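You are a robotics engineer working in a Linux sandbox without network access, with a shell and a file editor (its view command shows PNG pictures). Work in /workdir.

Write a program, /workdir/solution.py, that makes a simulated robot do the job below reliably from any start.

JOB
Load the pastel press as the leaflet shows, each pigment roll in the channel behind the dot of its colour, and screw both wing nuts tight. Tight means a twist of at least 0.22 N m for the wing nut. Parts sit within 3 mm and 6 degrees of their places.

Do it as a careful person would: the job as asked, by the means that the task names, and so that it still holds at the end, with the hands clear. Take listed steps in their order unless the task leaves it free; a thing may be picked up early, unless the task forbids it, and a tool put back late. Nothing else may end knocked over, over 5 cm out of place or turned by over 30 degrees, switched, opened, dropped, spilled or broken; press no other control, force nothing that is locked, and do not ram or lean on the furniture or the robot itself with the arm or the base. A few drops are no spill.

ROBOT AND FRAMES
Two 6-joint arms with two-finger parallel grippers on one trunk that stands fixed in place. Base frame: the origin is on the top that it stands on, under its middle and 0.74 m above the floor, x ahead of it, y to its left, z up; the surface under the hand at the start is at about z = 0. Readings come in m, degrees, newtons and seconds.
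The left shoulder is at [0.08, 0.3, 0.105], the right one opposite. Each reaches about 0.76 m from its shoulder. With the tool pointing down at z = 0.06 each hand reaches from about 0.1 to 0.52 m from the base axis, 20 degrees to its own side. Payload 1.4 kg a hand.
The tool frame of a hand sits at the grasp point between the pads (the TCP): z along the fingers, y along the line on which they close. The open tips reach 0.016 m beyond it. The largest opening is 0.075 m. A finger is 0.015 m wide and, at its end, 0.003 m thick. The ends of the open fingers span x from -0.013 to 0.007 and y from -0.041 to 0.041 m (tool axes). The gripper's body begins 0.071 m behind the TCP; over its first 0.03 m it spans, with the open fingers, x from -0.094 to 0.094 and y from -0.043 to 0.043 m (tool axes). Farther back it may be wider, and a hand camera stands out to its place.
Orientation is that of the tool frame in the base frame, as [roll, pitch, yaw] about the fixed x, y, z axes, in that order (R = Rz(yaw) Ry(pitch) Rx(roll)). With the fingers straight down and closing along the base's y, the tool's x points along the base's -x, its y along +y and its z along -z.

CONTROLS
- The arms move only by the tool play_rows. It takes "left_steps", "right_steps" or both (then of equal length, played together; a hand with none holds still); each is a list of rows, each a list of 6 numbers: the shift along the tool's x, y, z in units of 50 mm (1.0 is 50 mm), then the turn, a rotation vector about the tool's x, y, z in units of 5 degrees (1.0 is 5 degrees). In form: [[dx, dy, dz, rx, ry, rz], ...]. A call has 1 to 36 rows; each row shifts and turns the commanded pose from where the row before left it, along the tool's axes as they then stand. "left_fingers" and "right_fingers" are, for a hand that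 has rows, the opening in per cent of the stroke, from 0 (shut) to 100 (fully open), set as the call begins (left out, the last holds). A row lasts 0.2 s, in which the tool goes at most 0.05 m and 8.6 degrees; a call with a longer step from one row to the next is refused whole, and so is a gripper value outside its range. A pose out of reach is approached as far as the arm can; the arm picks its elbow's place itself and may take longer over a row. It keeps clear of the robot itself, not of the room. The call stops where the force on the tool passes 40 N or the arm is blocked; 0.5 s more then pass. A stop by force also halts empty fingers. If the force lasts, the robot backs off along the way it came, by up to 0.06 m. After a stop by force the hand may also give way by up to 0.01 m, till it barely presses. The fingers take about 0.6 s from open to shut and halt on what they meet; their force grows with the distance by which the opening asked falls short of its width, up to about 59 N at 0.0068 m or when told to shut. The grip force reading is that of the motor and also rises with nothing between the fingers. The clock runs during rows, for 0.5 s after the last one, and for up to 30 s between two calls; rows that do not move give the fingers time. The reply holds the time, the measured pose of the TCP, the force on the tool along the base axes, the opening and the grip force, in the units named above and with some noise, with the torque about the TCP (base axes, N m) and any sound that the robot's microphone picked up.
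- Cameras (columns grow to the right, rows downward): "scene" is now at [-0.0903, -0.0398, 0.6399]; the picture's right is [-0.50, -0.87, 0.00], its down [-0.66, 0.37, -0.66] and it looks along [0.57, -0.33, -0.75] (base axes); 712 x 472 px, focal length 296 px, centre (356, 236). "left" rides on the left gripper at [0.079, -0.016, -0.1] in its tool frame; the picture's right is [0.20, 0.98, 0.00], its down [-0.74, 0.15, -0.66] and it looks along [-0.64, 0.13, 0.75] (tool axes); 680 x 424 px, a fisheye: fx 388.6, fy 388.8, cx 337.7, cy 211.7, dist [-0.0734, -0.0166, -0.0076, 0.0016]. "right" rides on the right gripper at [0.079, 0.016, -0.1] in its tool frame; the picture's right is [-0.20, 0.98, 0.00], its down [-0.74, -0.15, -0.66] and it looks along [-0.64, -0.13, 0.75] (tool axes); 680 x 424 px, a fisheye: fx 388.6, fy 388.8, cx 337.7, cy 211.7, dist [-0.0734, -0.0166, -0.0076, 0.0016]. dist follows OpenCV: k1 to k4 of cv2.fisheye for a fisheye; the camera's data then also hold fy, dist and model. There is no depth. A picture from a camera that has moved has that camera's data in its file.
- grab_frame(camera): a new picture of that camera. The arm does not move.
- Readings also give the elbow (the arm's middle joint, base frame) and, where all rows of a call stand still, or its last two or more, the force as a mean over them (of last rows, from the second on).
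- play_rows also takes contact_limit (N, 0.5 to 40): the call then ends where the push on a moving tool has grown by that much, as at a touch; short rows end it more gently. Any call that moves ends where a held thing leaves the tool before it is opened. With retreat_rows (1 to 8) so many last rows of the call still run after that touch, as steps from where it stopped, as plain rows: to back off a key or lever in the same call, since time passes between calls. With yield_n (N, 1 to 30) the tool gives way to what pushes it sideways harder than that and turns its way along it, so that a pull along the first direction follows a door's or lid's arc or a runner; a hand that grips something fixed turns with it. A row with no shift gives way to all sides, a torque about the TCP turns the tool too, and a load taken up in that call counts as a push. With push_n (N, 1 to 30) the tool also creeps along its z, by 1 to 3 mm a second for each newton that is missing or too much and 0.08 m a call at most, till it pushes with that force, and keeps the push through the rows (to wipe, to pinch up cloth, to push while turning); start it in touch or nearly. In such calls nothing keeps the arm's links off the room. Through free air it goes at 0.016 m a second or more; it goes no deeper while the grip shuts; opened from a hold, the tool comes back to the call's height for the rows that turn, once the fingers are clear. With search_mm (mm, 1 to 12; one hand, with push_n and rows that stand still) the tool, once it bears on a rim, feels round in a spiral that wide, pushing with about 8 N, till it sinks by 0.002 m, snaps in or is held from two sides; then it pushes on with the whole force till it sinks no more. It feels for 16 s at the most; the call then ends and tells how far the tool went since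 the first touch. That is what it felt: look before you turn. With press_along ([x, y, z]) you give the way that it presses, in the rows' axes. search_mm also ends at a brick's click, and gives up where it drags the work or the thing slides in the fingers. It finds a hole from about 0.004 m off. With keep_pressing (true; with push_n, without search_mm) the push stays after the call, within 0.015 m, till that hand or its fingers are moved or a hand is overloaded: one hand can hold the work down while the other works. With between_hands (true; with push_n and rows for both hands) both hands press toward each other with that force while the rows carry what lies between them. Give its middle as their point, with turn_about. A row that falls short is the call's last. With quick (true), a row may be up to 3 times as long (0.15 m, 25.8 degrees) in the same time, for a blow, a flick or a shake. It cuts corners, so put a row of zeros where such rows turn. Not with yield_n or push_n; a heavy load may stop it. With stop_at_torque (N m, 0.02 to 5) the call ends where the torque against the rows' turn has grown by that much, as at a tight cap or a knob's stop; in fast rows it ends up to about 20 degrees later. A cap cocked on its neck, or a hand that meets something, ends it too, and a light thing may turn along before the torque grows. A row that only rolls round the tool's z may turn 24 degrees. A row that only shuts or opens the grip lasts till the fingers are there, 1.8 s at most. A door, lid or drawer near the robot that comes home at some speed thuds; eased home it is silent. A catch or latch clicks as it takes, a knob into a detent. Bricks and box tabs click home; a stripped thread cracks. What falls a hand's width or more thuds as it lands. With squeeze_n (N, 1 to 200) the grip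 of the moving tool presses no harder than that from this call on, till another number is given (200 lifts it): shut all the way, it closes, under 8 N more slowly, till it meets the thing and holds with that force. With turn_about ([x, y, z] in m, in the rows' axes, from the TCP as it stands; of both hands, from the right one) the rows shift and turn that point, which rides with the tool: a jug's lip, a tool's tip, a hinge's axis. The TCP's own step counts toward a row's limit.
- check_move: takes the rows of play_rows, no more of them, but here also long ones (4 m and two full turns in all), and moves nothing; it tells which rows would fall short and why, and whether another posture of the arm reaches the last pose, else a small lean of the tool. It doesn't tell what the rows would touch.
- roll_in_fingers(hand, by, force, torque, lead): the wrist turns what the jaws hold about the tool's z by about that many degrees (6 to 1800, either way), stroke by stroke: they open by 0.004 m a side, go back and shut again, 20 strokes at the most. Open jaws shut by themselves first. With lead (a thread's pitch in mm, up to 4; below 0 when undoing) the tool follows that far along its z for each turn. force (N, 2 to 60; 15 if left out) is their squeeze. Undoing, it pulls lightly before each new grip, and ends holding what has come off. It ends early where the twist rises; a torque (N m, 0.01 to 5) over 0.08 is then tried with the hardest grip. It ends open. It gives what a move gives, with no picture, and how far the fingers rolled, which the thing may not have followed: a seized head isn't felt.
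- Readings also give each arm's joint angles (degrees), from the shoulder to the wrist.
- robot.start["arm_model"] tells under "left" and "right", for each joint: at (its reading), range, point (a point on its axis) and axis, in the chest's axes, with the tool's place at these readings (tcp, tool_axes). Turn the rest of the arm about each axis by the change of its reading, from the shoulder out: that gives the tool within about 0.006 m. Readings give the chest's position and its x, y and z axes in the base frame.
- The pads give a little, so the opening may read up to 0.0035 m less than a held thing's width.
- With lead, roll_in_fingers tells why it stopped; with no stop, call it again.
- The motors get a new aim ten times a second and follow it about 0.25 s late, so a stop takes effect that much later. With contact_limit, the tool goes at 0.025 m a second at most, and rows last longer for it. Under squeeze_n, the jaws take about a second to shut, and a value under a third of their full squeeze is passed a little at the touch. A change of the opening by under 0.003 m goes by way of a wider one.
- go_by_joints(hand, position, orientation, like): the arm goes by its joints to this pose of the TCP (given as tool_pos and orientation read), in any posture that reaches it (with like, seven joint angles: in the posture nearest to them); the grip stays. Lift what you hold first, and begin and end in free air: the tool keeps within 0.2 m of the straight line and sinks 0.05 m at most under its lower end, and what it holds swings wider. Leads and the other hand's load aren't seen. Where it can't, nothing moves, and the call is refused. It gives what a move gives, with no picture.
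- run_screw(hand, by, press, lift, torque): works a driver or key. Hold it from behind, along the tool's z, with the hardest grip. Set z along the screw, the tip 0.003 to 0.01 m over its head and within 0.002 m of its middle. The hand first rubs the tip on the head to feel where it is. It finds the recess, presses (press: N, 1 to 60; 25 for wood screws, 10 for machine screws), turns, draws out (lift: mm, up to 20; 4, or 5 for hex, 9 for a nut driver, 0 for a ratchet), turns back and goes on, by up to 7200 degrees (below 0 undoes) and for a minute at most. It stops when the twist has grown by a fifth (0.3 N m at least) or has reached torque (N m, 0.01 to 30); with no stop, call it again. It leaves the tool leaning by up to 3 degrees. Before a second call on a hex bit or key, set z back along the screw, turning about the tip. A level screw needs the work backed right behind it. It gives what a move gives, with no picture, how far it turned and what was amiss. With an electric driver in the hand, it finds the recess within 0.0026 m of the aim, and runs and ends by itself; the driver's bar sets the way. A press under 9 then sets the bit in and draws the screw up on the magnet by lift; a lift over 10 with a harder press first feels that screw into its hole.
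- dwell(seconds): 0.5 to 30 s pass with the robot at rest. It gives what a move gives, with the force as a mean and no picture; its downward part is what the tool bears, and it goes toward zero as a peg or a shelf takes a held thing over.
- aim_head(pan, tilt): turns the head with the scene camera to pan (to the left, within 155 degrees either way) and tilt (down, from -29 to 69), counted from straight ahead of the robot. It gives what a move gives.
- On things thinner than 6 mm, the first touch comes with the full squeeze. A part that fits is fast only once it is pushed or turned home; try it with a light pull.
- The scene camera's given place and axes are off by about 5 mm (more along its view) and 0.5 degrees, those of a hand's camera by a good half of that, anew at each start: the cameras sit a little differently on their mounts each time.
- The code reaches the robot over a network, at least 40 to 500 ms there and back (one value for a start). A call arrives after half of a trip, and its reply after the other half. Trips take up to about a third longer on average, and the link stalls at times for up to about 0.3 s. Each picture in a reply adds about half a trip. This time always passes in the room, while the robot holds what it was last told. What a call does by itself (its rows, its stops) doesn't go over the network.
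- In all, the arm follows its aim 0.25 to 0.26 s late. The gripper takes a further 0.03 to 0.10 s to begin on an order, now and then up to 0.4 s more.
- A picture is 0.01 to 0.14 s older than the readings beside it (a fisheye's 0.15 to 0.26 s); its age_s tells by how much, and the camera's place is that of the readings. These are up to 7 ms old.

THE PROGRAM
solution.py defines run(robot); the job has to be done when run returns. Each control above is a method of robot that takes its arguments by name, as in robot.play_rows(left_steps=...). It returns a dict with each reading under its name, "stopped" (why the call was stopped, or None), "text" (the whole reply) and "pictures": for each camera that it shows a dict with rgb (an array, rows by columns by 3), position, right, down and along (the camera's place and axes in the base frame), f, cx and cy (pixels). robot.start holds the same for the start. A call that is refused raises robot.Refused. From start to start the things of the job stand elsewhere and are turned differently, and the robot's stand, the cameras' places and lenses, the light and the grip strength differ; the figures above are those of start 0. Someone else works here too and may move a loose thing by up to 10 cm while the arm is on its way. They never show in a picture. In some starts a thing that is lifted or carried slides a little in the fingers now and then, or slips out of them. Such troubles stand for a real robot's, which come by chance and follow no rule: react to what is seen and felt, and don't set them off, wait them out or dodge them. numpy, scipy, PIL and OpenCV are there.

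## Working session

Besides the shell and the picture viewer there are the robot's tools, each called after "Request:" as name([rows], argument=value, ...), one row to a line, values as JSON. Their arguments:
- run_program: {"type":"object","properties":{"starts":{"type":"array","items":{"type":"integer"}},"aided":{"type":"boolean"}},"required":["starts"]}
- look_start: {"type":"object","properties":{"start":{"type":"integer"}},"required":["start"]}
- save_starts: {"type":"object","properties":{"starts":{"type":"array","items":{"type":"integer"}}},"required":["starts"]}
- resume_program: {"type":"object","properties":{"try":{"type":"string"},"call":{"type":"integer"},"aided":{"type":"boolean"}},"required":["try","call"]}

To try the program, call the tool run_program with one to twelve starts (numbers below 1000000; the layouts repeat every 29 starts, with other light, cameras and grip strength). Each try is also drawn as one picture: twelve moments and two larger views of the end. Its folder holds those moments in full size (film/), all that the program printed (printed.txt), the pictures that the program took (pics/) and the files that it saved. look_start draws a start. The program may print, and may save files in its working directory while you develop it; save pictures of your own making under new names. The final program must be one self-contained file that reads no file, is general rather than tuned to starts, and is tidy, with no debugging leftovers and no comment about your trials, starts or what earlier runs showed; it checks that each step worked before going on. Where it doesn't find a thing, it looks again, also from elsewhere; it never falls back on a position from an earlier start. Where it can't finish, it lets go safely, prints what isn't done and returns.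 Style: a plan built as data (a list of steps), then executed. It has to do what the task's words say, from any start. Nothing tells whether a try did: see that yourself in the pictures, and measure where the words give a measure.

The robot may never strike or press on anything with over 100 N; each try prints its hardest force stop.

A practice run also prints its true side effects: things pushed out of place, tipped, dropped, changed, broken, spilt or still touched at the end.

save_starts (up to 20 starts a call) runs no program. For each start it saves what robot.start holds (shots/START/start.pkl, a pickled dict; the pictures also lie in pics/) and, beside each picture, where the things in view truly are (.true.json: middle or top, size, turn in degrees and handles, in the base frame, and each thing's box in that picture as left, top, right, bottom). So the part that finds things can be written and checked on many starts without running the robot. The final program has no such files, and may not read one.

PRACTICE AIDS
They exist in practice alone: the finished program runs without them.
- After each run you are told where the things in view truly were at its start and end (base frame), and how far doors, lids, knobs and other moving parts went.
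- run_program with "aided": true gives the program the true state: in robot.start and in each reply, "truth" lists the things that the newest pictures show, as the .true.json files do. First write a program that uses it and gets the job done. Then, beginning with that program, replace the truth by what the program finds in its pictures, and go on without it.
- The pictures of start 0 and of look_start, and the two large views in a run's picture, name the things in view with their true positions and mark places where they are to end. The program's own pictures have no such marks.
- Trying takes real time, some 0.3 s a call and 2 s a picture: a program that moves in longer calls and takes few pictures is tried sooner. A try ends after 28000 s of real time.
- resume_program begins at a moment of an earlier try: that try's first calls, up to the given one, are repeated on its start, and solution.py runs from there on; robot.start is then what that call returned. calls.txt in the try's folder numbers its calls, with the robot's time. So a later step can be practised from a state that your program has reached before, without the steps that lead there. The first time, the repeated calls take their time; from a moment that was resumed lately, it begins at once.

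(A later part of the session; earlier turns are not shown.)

View /workdir/v/a.png

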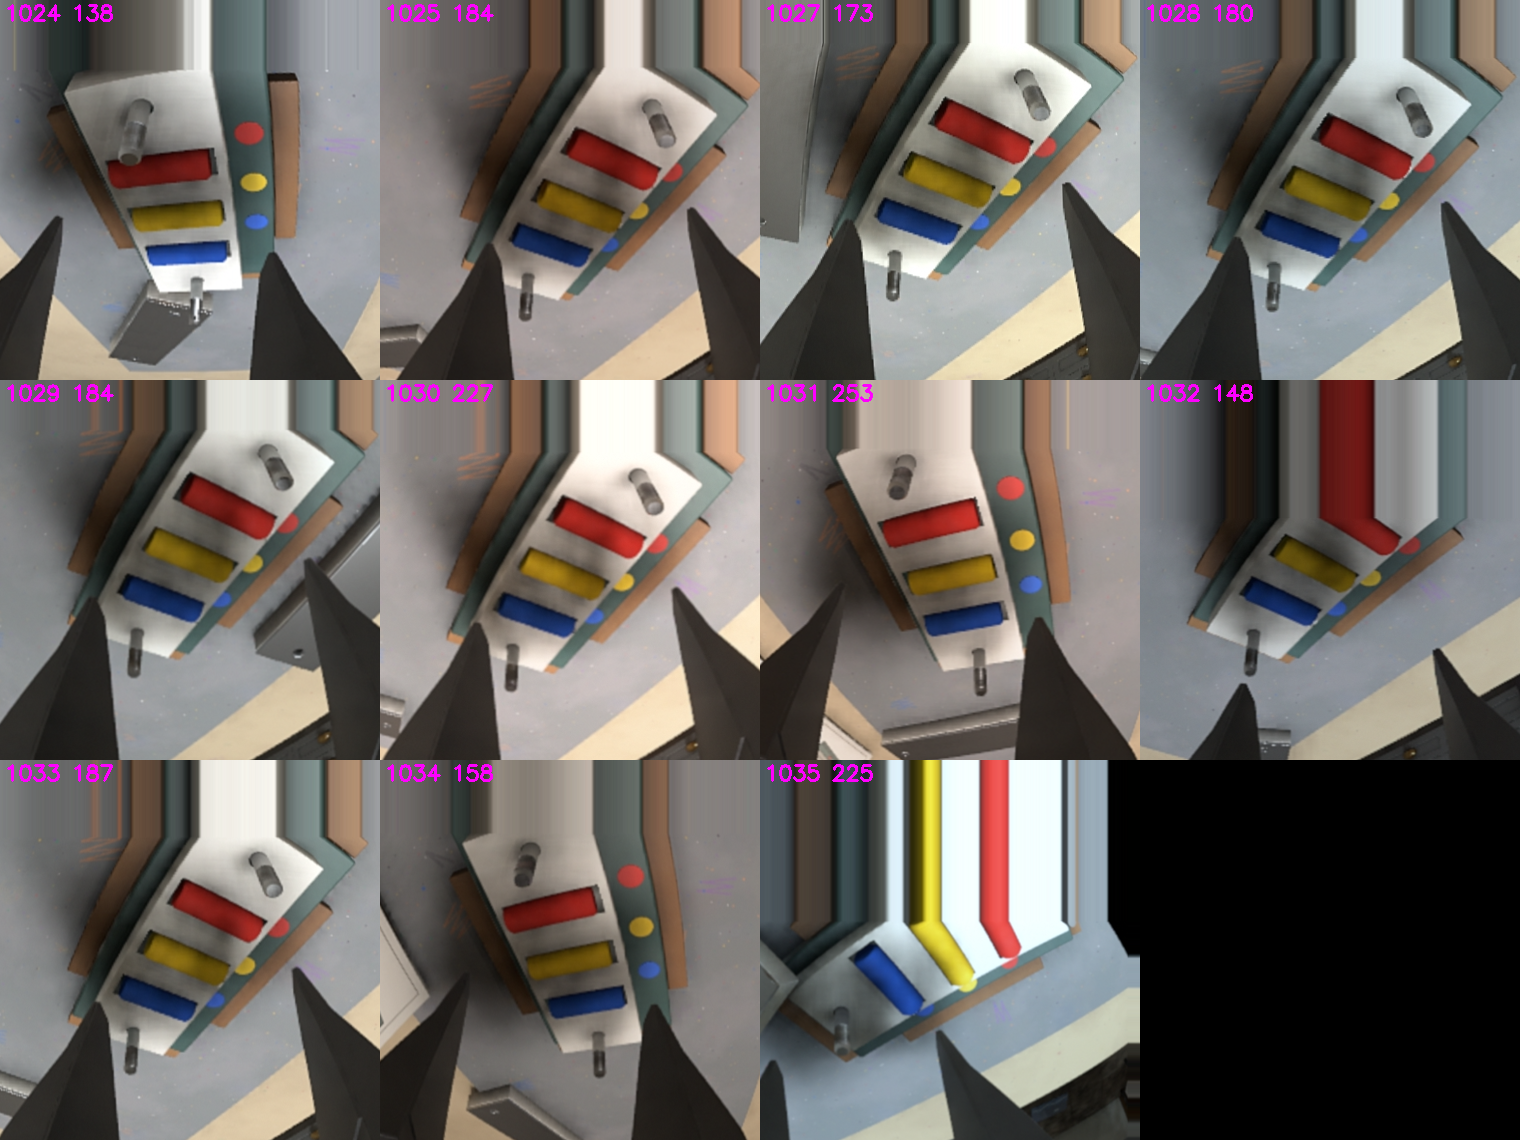

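Request:
run_program(starts=[1055], aided=false)

```text
start 1055: the program ran to its end; ended at 2308 s after 758 calls; force stops 0; side effects: none; picture: runs/056_start1055/film.png
truly, at the start (base frame, m): lower mould middle [0.746, 0.255, 0.017], turned 156.0 degrees; steel-backed upper mould middle [0.797, 0.084, 0.02], turned -55.0 degrees; blue pigment roll middle [0.29, 0.052, 0.026], turned 180.0 degrees; yellow pigment roll middle [0.235, 0.052, 0.026], turned 180.0 degrees; red pigment roll middle [0.345, 0.052, 0.026], turned 180.0 degrees; wing nut middle [0.328, 0.158, 0.023], turned 111.0 degrees; wing nut middle [0.245, 0.167, 0.023], turned 180.0 degrees; leaflet middle [0.631, -0.217, 0.133], turned 168.0 degrees; press bed middle [0.55, 0.093, 0.042], turned 180.0 degrees; press work board middle [0.55, 0.087, 0.011], turned 180.0 degrees
truly, at the end (base frame, m): lower mould middle [0.551, 0.087, 0.033], turned 179.0 degrees; steel-backed upper mould middle [0.55, 0.087, 0.052], turned -1.0 degrees; wing nut middle [0.618, 0.086, 0.074], turned 118.0 degrees; wing nut middle [0.482, 0.088, 0.074], turned 173.0 degrees; press bed middle [0.55, 0.093, 0.042], turned 179.0 degrees; press work board middle [0.55, 0.087, 0.011], turned 180.0 degrees; leaflet middle [0.631, -0.217, 0.133], turned 168.0 degrees
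lay the third roll: the fingers did not close on the yellow roll
set the upper mould on the studs: the upper mould is not where it was seen
set the upper mould on the studs: stopped in row 9 (left hand): the arm was blocked (hand on something outside)
set the upper mould on the studs: stopped in row 9 (left hand): the arm was blocked (hand on something outside)
set the upper mould on the studs: stopped in row 9 (left hand): the arm was blocked (hand on something outside)
set the upper mould on the studs: stopped in row 9 (left hand): the arm was blocked (hand on something outside)
set the upper mould on the studs: stopped in row 9 (left hand): the arm was blocked (hand on something outside)
The first wing nut is down and has taken 0.44 N m.
The second wing nut is down and has taken 0.71 N m.
The first wing nut is down and has taken 0.44 N m.
The second wing nut is down and has taken 0.94 N m.
The press is loaded and both wing nuts are tight.
```

```bash
cd /workdir; python dev/rollcheck.py 'runs/056_*'; cp v/a.png v/b.png; grep -n -i -v "play_rows$\|grab_frame$" runs/056_start1055/calls.txt | head -20; awk '$1>=175 && $1<=420 {printf "%s:%s:%s ",$1,$2,substr($4,1,1)}' runs/056_start1055/calls.txt; echo; ls runs/056_start1055/pics/*.png | sed 's/.*\///' | tr '\n' ' ' | cut -c1-2600
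```

```text
1:1 1.5 s aim_head
3:3 4.4 s aim_head
7:7 16.4 s aim_head
175:464.9:p 176:465.3:g 177:474.9:p 178:475.3:g 179:488.3:p 180:488.7:g 181:491.1:p 182:491.5:g 183:497.0:p 184:498.7:p 185:500.5:p 186:503.0:p 187:506.1:p 188:510.3:p 189:515.0:p 190:515.3:g 191:525.2:p 192:525.5:g 193:538.3:p 194:539.6:p 195:539.9:g 196:542.4:p 197:542.8:g 198:548.2:p 199:549.9:p 200:551.6:p 201:553.3:p 202:556.2:p 203:559.6:p 204:563.6:p 205:568.4:p 206:568.8:g 207:578.6:p 208:579.0:g 209:585.1:p 210:585.5:g 211:588.0:p 212:588.4:g 213:593.8:p 214:596.2:p 215:599.5:p 216:603.8:p 217:608.8:p 218:609.2:g 219:618.0:p 220:618.4:g 221:624.3:p 222:624.6:g 223:627.1:p 224:627.5:g 225:633.0:p 226:634.6:p 227:637.1:p 228:640.5:p 229:644.5:p 230:649.1:p 231:649.5:g 232:658.5:p 233:658.9:g 234:670.9:p 235:671.3:g 236:673.8:p 237:674.1:g 238:679.5:p 239:681.2:p 240:682.9:p 241:684.7:p 242:687.0:p 243:689.7:p 244:694.2:p 245:697.6:p 246:700.8:p 247:701.1:g 248:709.6:p 249:710.0:g 250:716.5:p 251:716.9:g 252:719.4:p 253:719.8:g 254:725.3:p 255:727.0:p 256:729.2:p 257:731.9:p 258:736.4:p 259:740.0:p 260:742.9:p 261:743.3:g 262:751.0:p 263:751.4:g 264:756.6:p 265:757.0:g 266:759.5:p 267:759.8:g 268:765.3:p 269:767.8:p 270:771.0:p 271:774.3:p 272:778.3:p 273:778.6:g 274:786.5:p 275:786.9:g 276:796.8:p 277:797.2:g 278:799.7:p 279:800.1:g 280:805.6:p 281:807.3:p 282:809.8:p 283:812.4:p 284:816.3:p 285:820.0:p 286:823.1:p 287:823.5:g 288:829.6:p 289:829.9:g 290:832.9:p 291:833.2:g 292:835.7:p 293:836.0:g 294:841.5:p 295:843.2:p 296:844.8:p 297:846.7:p 298:849.7:p 299:852.2:p 300:855.5:p 301:859.3:p 302:862.4:p 303:862.8:g 304:866.8:p 305:867.2:g 306:869.7:p 307:870.1:g 308:872.9:p 309:878.0:p 310:879.7:p 311:881.4:p 312:883.0:p 313:885.3:p 314:888.0:p 315:893.9:p 316:897.4:p 317:900.6:p 318:906.5:p 319:906.9:g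 320:911.0:p 321:911.3:g 322:913.8:p 323:914.2:g 324:916.9:p 325:922.0:p 326:923.8:p 327:926.1:p 328:928.7:p 329:929.0:g 330:933.8:p 331:934.2:g 332:938.3:p 333:938.7:g 334:944.4:p 335:946.1:p 336:947.8:p 337:949.4:p 338:949.8:g 339:953.7:p 340:956.2:p 341:961.3:p 342:962.9:p 343:964.6:p 344:966.3:p 345:966.6:g 346:972.3:p 347:974.0:p 348:975.7:p 349:976.0:g 350:980.0:p 351:983.1:p 352:986.8:p 353:987.1:g 354:992.0:p 355:992.4:g 356:997.0:p 357:997.4:g 358:999.9:p 359:1000.2:g 360:1003.2:p 361:1008.4:p 362:1010.6:p 363:1013.1:p 364:1013.5:g 365:1022.1:p 366:1023.5:p 367:1023.9:g 368:1026.7:p 369:1027.1:g 370:1032.8:p 371:1034.5:p 372:1036.2:p 373:1037.8:p 374:1041.1:p 375:1045.2:p 376:1048.3:p 377:1054.0:p 378:1054.4:g 379:1057.4:p 380:1060.1:p 381:1063.3:p 382:1066.7:p 383:1067.1:g 384:1070.2:p 385:1075.5:p 386:1078.5:p 387:1083.0:p 388:1083.4:g 389:1086.4:p 390:1090.0:p 391:1093.2:p 392:1099.5:p 393:1099.9:g 394:1106.3:p 395:1108.8:p 396:1112.3:p 397:1115.3:p 398:1121.4:p 399:1121.7:g 400:1124.9:p 401:1130.2:p 402:1133.3:p 403:1139.1:p 404:1139.4:g 405:1142.5:p 406:1146.0:p 407:1149.0:p 408:1155.3:p 409:1155.7:g 410:1158.8:p 411:1161.5:p 412:1164.6:p 413:1168.1:p 414:1168.4:g 415:1171.5:p 416:1177.2:p 417:1180.3:p 418:1184.4:p 419:1184.8:g 420:1187.7:p 
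000_left.png 000_right.png 000_scene.png 002_scene.png 004_scene.png 009_scene.png 012_left.png 014_left.png 018_left.png 020_left.png 023_left.png 026_left.png 028_left.png 031_left.png 034_left.png 038_left.png 041_left.png 043_left.png 058_left.png 061_left.png 063_left.png 074_left.png 076_left.png 079_left.png 082_left.png 088_left.png 091_left.png 093_left.png 095_left.png 102_left.png 104_left.png 107_left.png 113_left.png 115_left.png 117_left.png 120_left.png 126_left.png 128_left.png 130_left.png 136_left.png 139_left.png 141_left.png 143_left.png 151_left.png 153_left.png 156_left.png 161_left.png 164_left.png 166_left.png 172_left.png 174_left.png 176_left.png 179_left.png 181_left.png 183_left.png 194_left.png 197_left.png 200_left.png 202_left.png 205_left.png 207_left.png 216_left.png 218_left.png 220_left.png 223_left.png 231_left.png 234_left.png 237_left.png 239_left.png 249_left.png 251_left.png 254_left.png 256_left.png 262_left.png 265_left.png 267_left.png 269_left.png 276_left.png 279_left.png 281_left.png 283_left.png 294_left.png 296_left.png 298_left.png 300_left.png 309_left.png 311_left.png 313_left.png 315_left.png 322_left.png 324_left.png 326_left.png 328_left.png 337_left.png 339_left.png 341_left.png 343_left.png 354_left.png 356_left.png 358_left.png 371_left.png 373_left.png 375_left.png 381_left.png 383_left.png 385_left.png 391_left.png 398_left.png 402_left.png 406_left.png 408_left.png 410_left.png 413_left.png 418_left.png 421_left.png 423_left.png 433_left.png 438_left.png 443_left.png 448_left.png 455_left.png 460_left.png 465_left.png 470_left.png 476_left.png 487_left.png 493_left.png 499_left.png 504_left.png 509_left.png 514_left.png 520_left.png 525_left.png 530_left.png 535_left.png 542_left.png 547_left.png 552_left.png 557_left.png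 563_left.png 569_left.png 574_left.png 579_left.png 584_left.png 589_left.png 595_left.png 600_left.png 605_left.png 611_left.png 625_left.png 630_left.png 636_left.png 642_left.png 648_left.png 654_left.png 659_left.png 661_left.png 663_left.png 665_left.png 670_left.png 673_left.png 675_left.png 685_left.png 690_left.png 695_left.png 700_left.png 706_left.png 711_left.png 716_left.png 721_left.png 728_left.png 734_left.png 740_left.png 746_left.png 751_left.png 754_left.png 760_left.png 766_left.png 771_left.png 780_left.png 786_left.png 794_left.png 802_left.png 810_left.png 818_left.png 820_left.png 825_left.png 
```

View /workdir/runs/056_start1055/film.png

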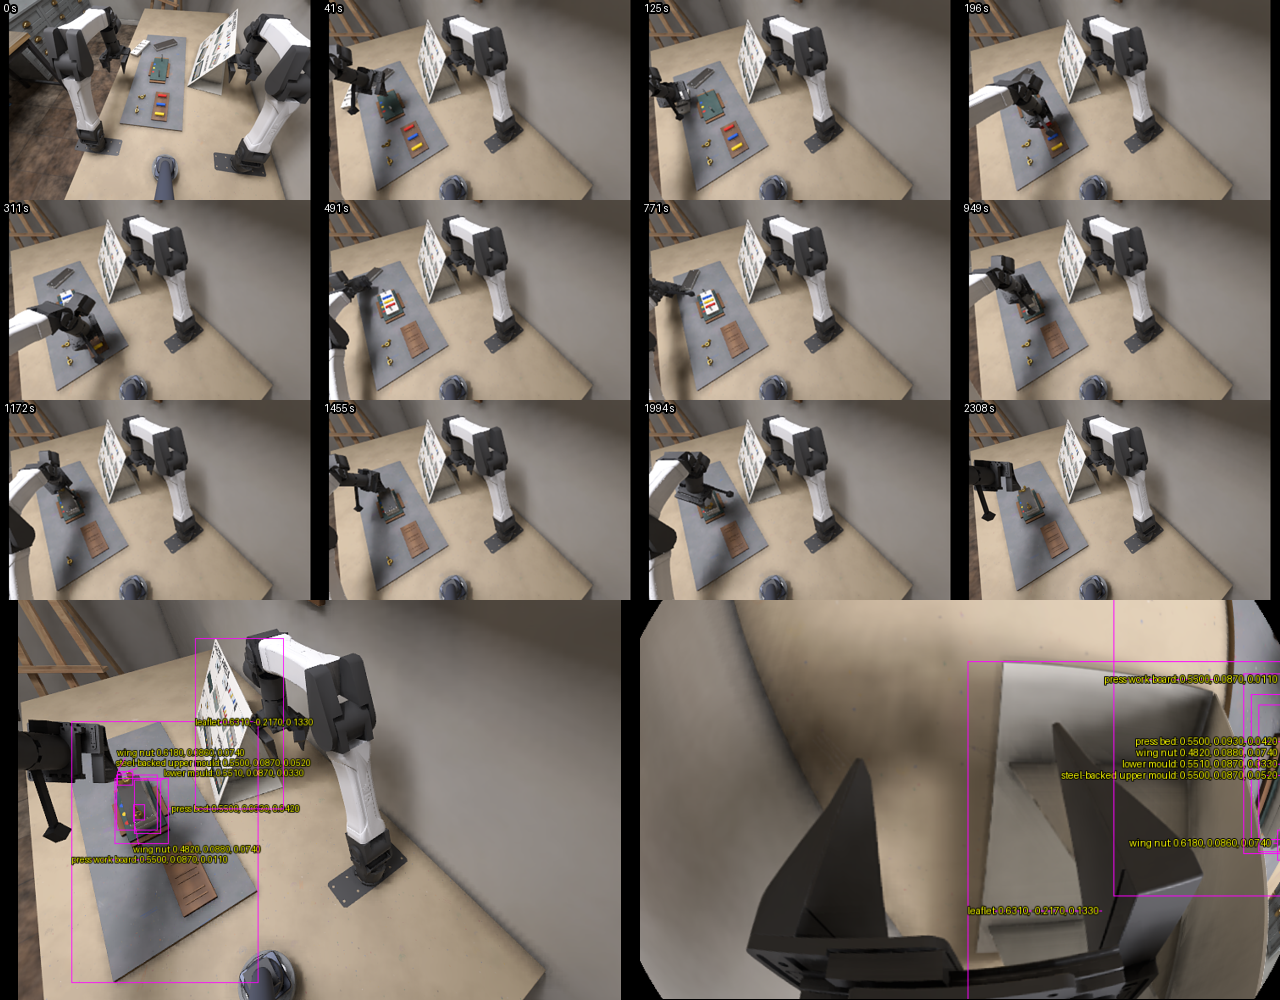

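```bash
cd /workdir; python - <<'E'
import cv2,numpy as np
T=[]
for n in (176,183,200,207,216,223,234,239,256,262,269,283):
    im=cv2.imread(f'runs/056_start1055/pics/{n:03d}_left.png'); im=cv2.resize((255*(im/255.)**.75).astype(np.uint8),(510,318)); cv2.putText(im,str(n),(4,20),0,.7,(255,0,255),2); T.append(im)
cv2.imwrite('v/a.png',np.vstack([np.hstack(T[i:i+3]) for i in range(0,12,3)]))
E
head -c 600 runs/056_start1055/calls.txt
```

```text
1 1.5 s aim_head
2 1.9 s grab_frame
3 4.4 s aim_head
4 4.8 s grab_frame
5 14.0 s play_rows
6 15.0 s play_rows
7 16.4 s aim_head
8 16.8 s grab_frame
9 25.6 s play_rows
10 25.9 s grab_frame
11 30.6 s play_rows
12 31.0 s grab_frame
13 36.0 s play_rows
14 36.4 s grab_frame
15 40.7 s play_rows
16 41.1 s grab_frame
17 44.2 s play_rows
18 44.6 s grab_frame
19 48.8 s play_rows
20 49.2 s grab_frame
21 52.5 s play_rows
22 52.9 s grab_frame
23 60.0 s play_rows
24 60.3 s grab_frame
25 65.6 s play_rows
26 66.0 s grab_frame
27 75.1 s play_rows
28 76.5 s play_rows
29 76.9 s grab_frame
30 80.9 s play_rows
31 
```

View /workdir/v/a.png

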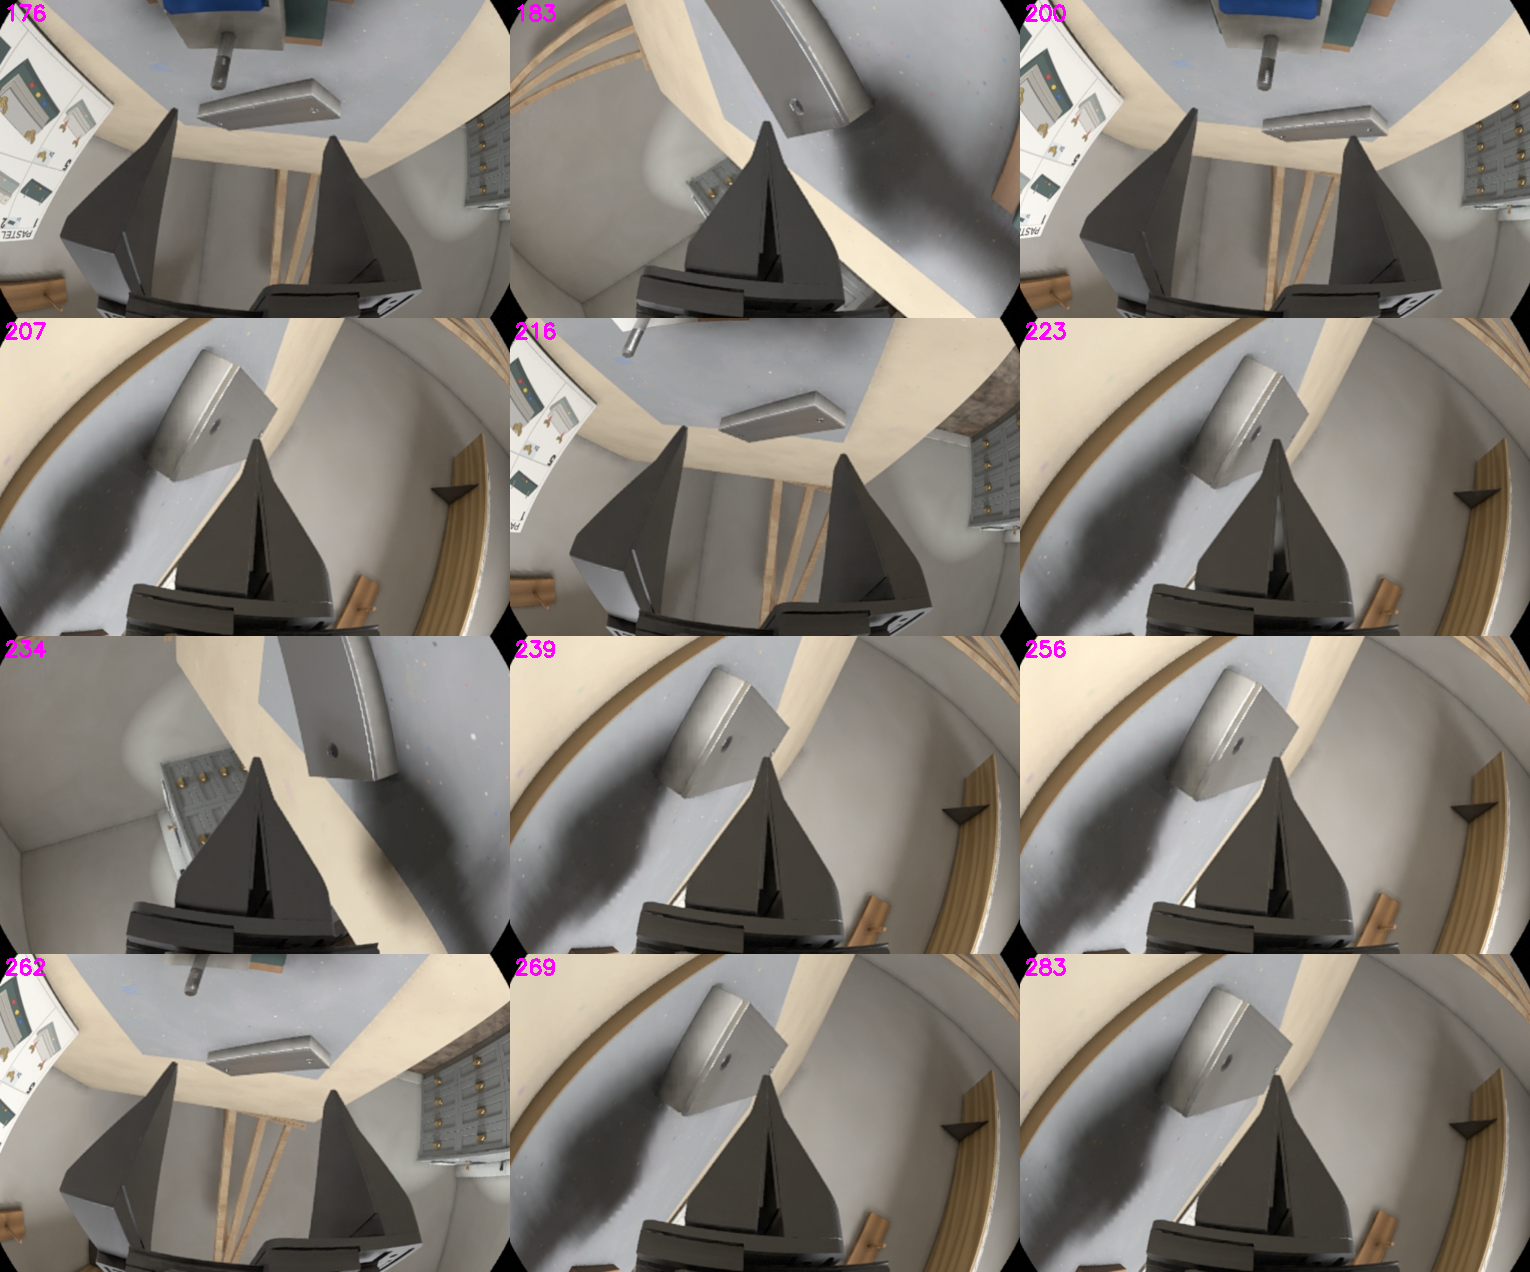

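View /workdir/v/b.png

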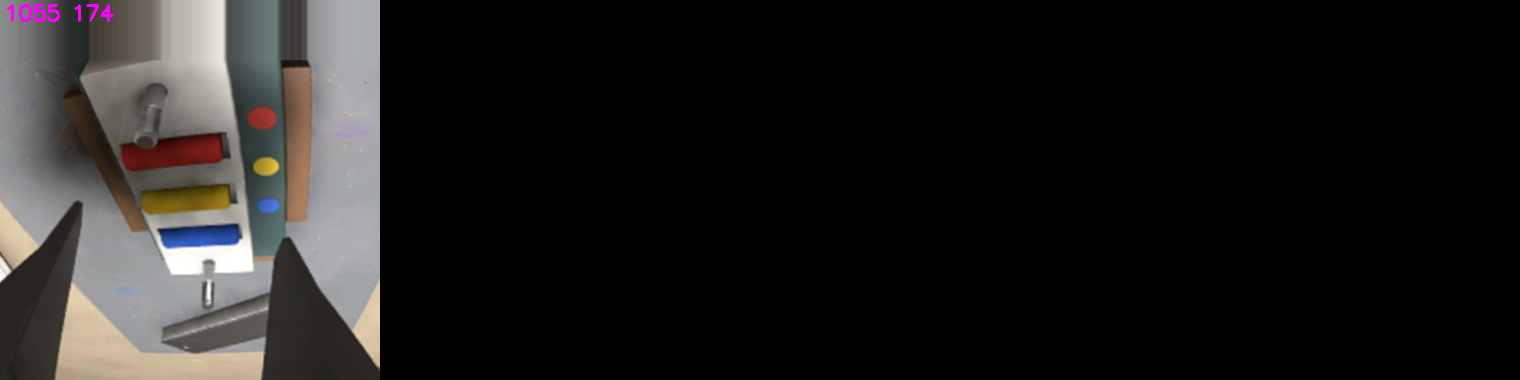

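```bash
cd /workdir; for d in runs/054_start1012 runs/055_start1035 runs/056_start1055; do cmp solution.py $d/solution.py && echo "same as $d"; done; grep -nE "open\(|pickle|truth|DEV|imread|imwrite|/workdir" solution.py; grep -nE "^(import|from) " solution.py; cat runs/05[456]_*/printed.txt | grep -c "The press is loaded"; cat runs/05[456]_*/printed.txt | grep -c "left the tool"; grep -l ": " runs/05[456]_*/printed.txt | wc -l; cat runs/05[456]_*/printed.txt | grep -o "taken [0-9.]*" | sort -k2 -n | sed -n '1p;$p'
```

```text
same as runs/054_start1012
same as runs/055_start1035
same as runs/056_start1055
966:    """What lies between an arm's readings and the truth: a Kalman filter fed by views of the press.
7:from contextlib import suppress
8:from dataclasses import dataclass
9:from functools import cache, cached_property, partial
10:from heapq import heappop, heappush
11:from itertools import count, groupby, product
12:from typing import NamedTuple
14:import cv2
15:import numpy as np
16:from scipy.optimize import least_squares
17:from scipy.spatial.transform import Rotation
24
7
9
taken 0.37
taken 2.59
```

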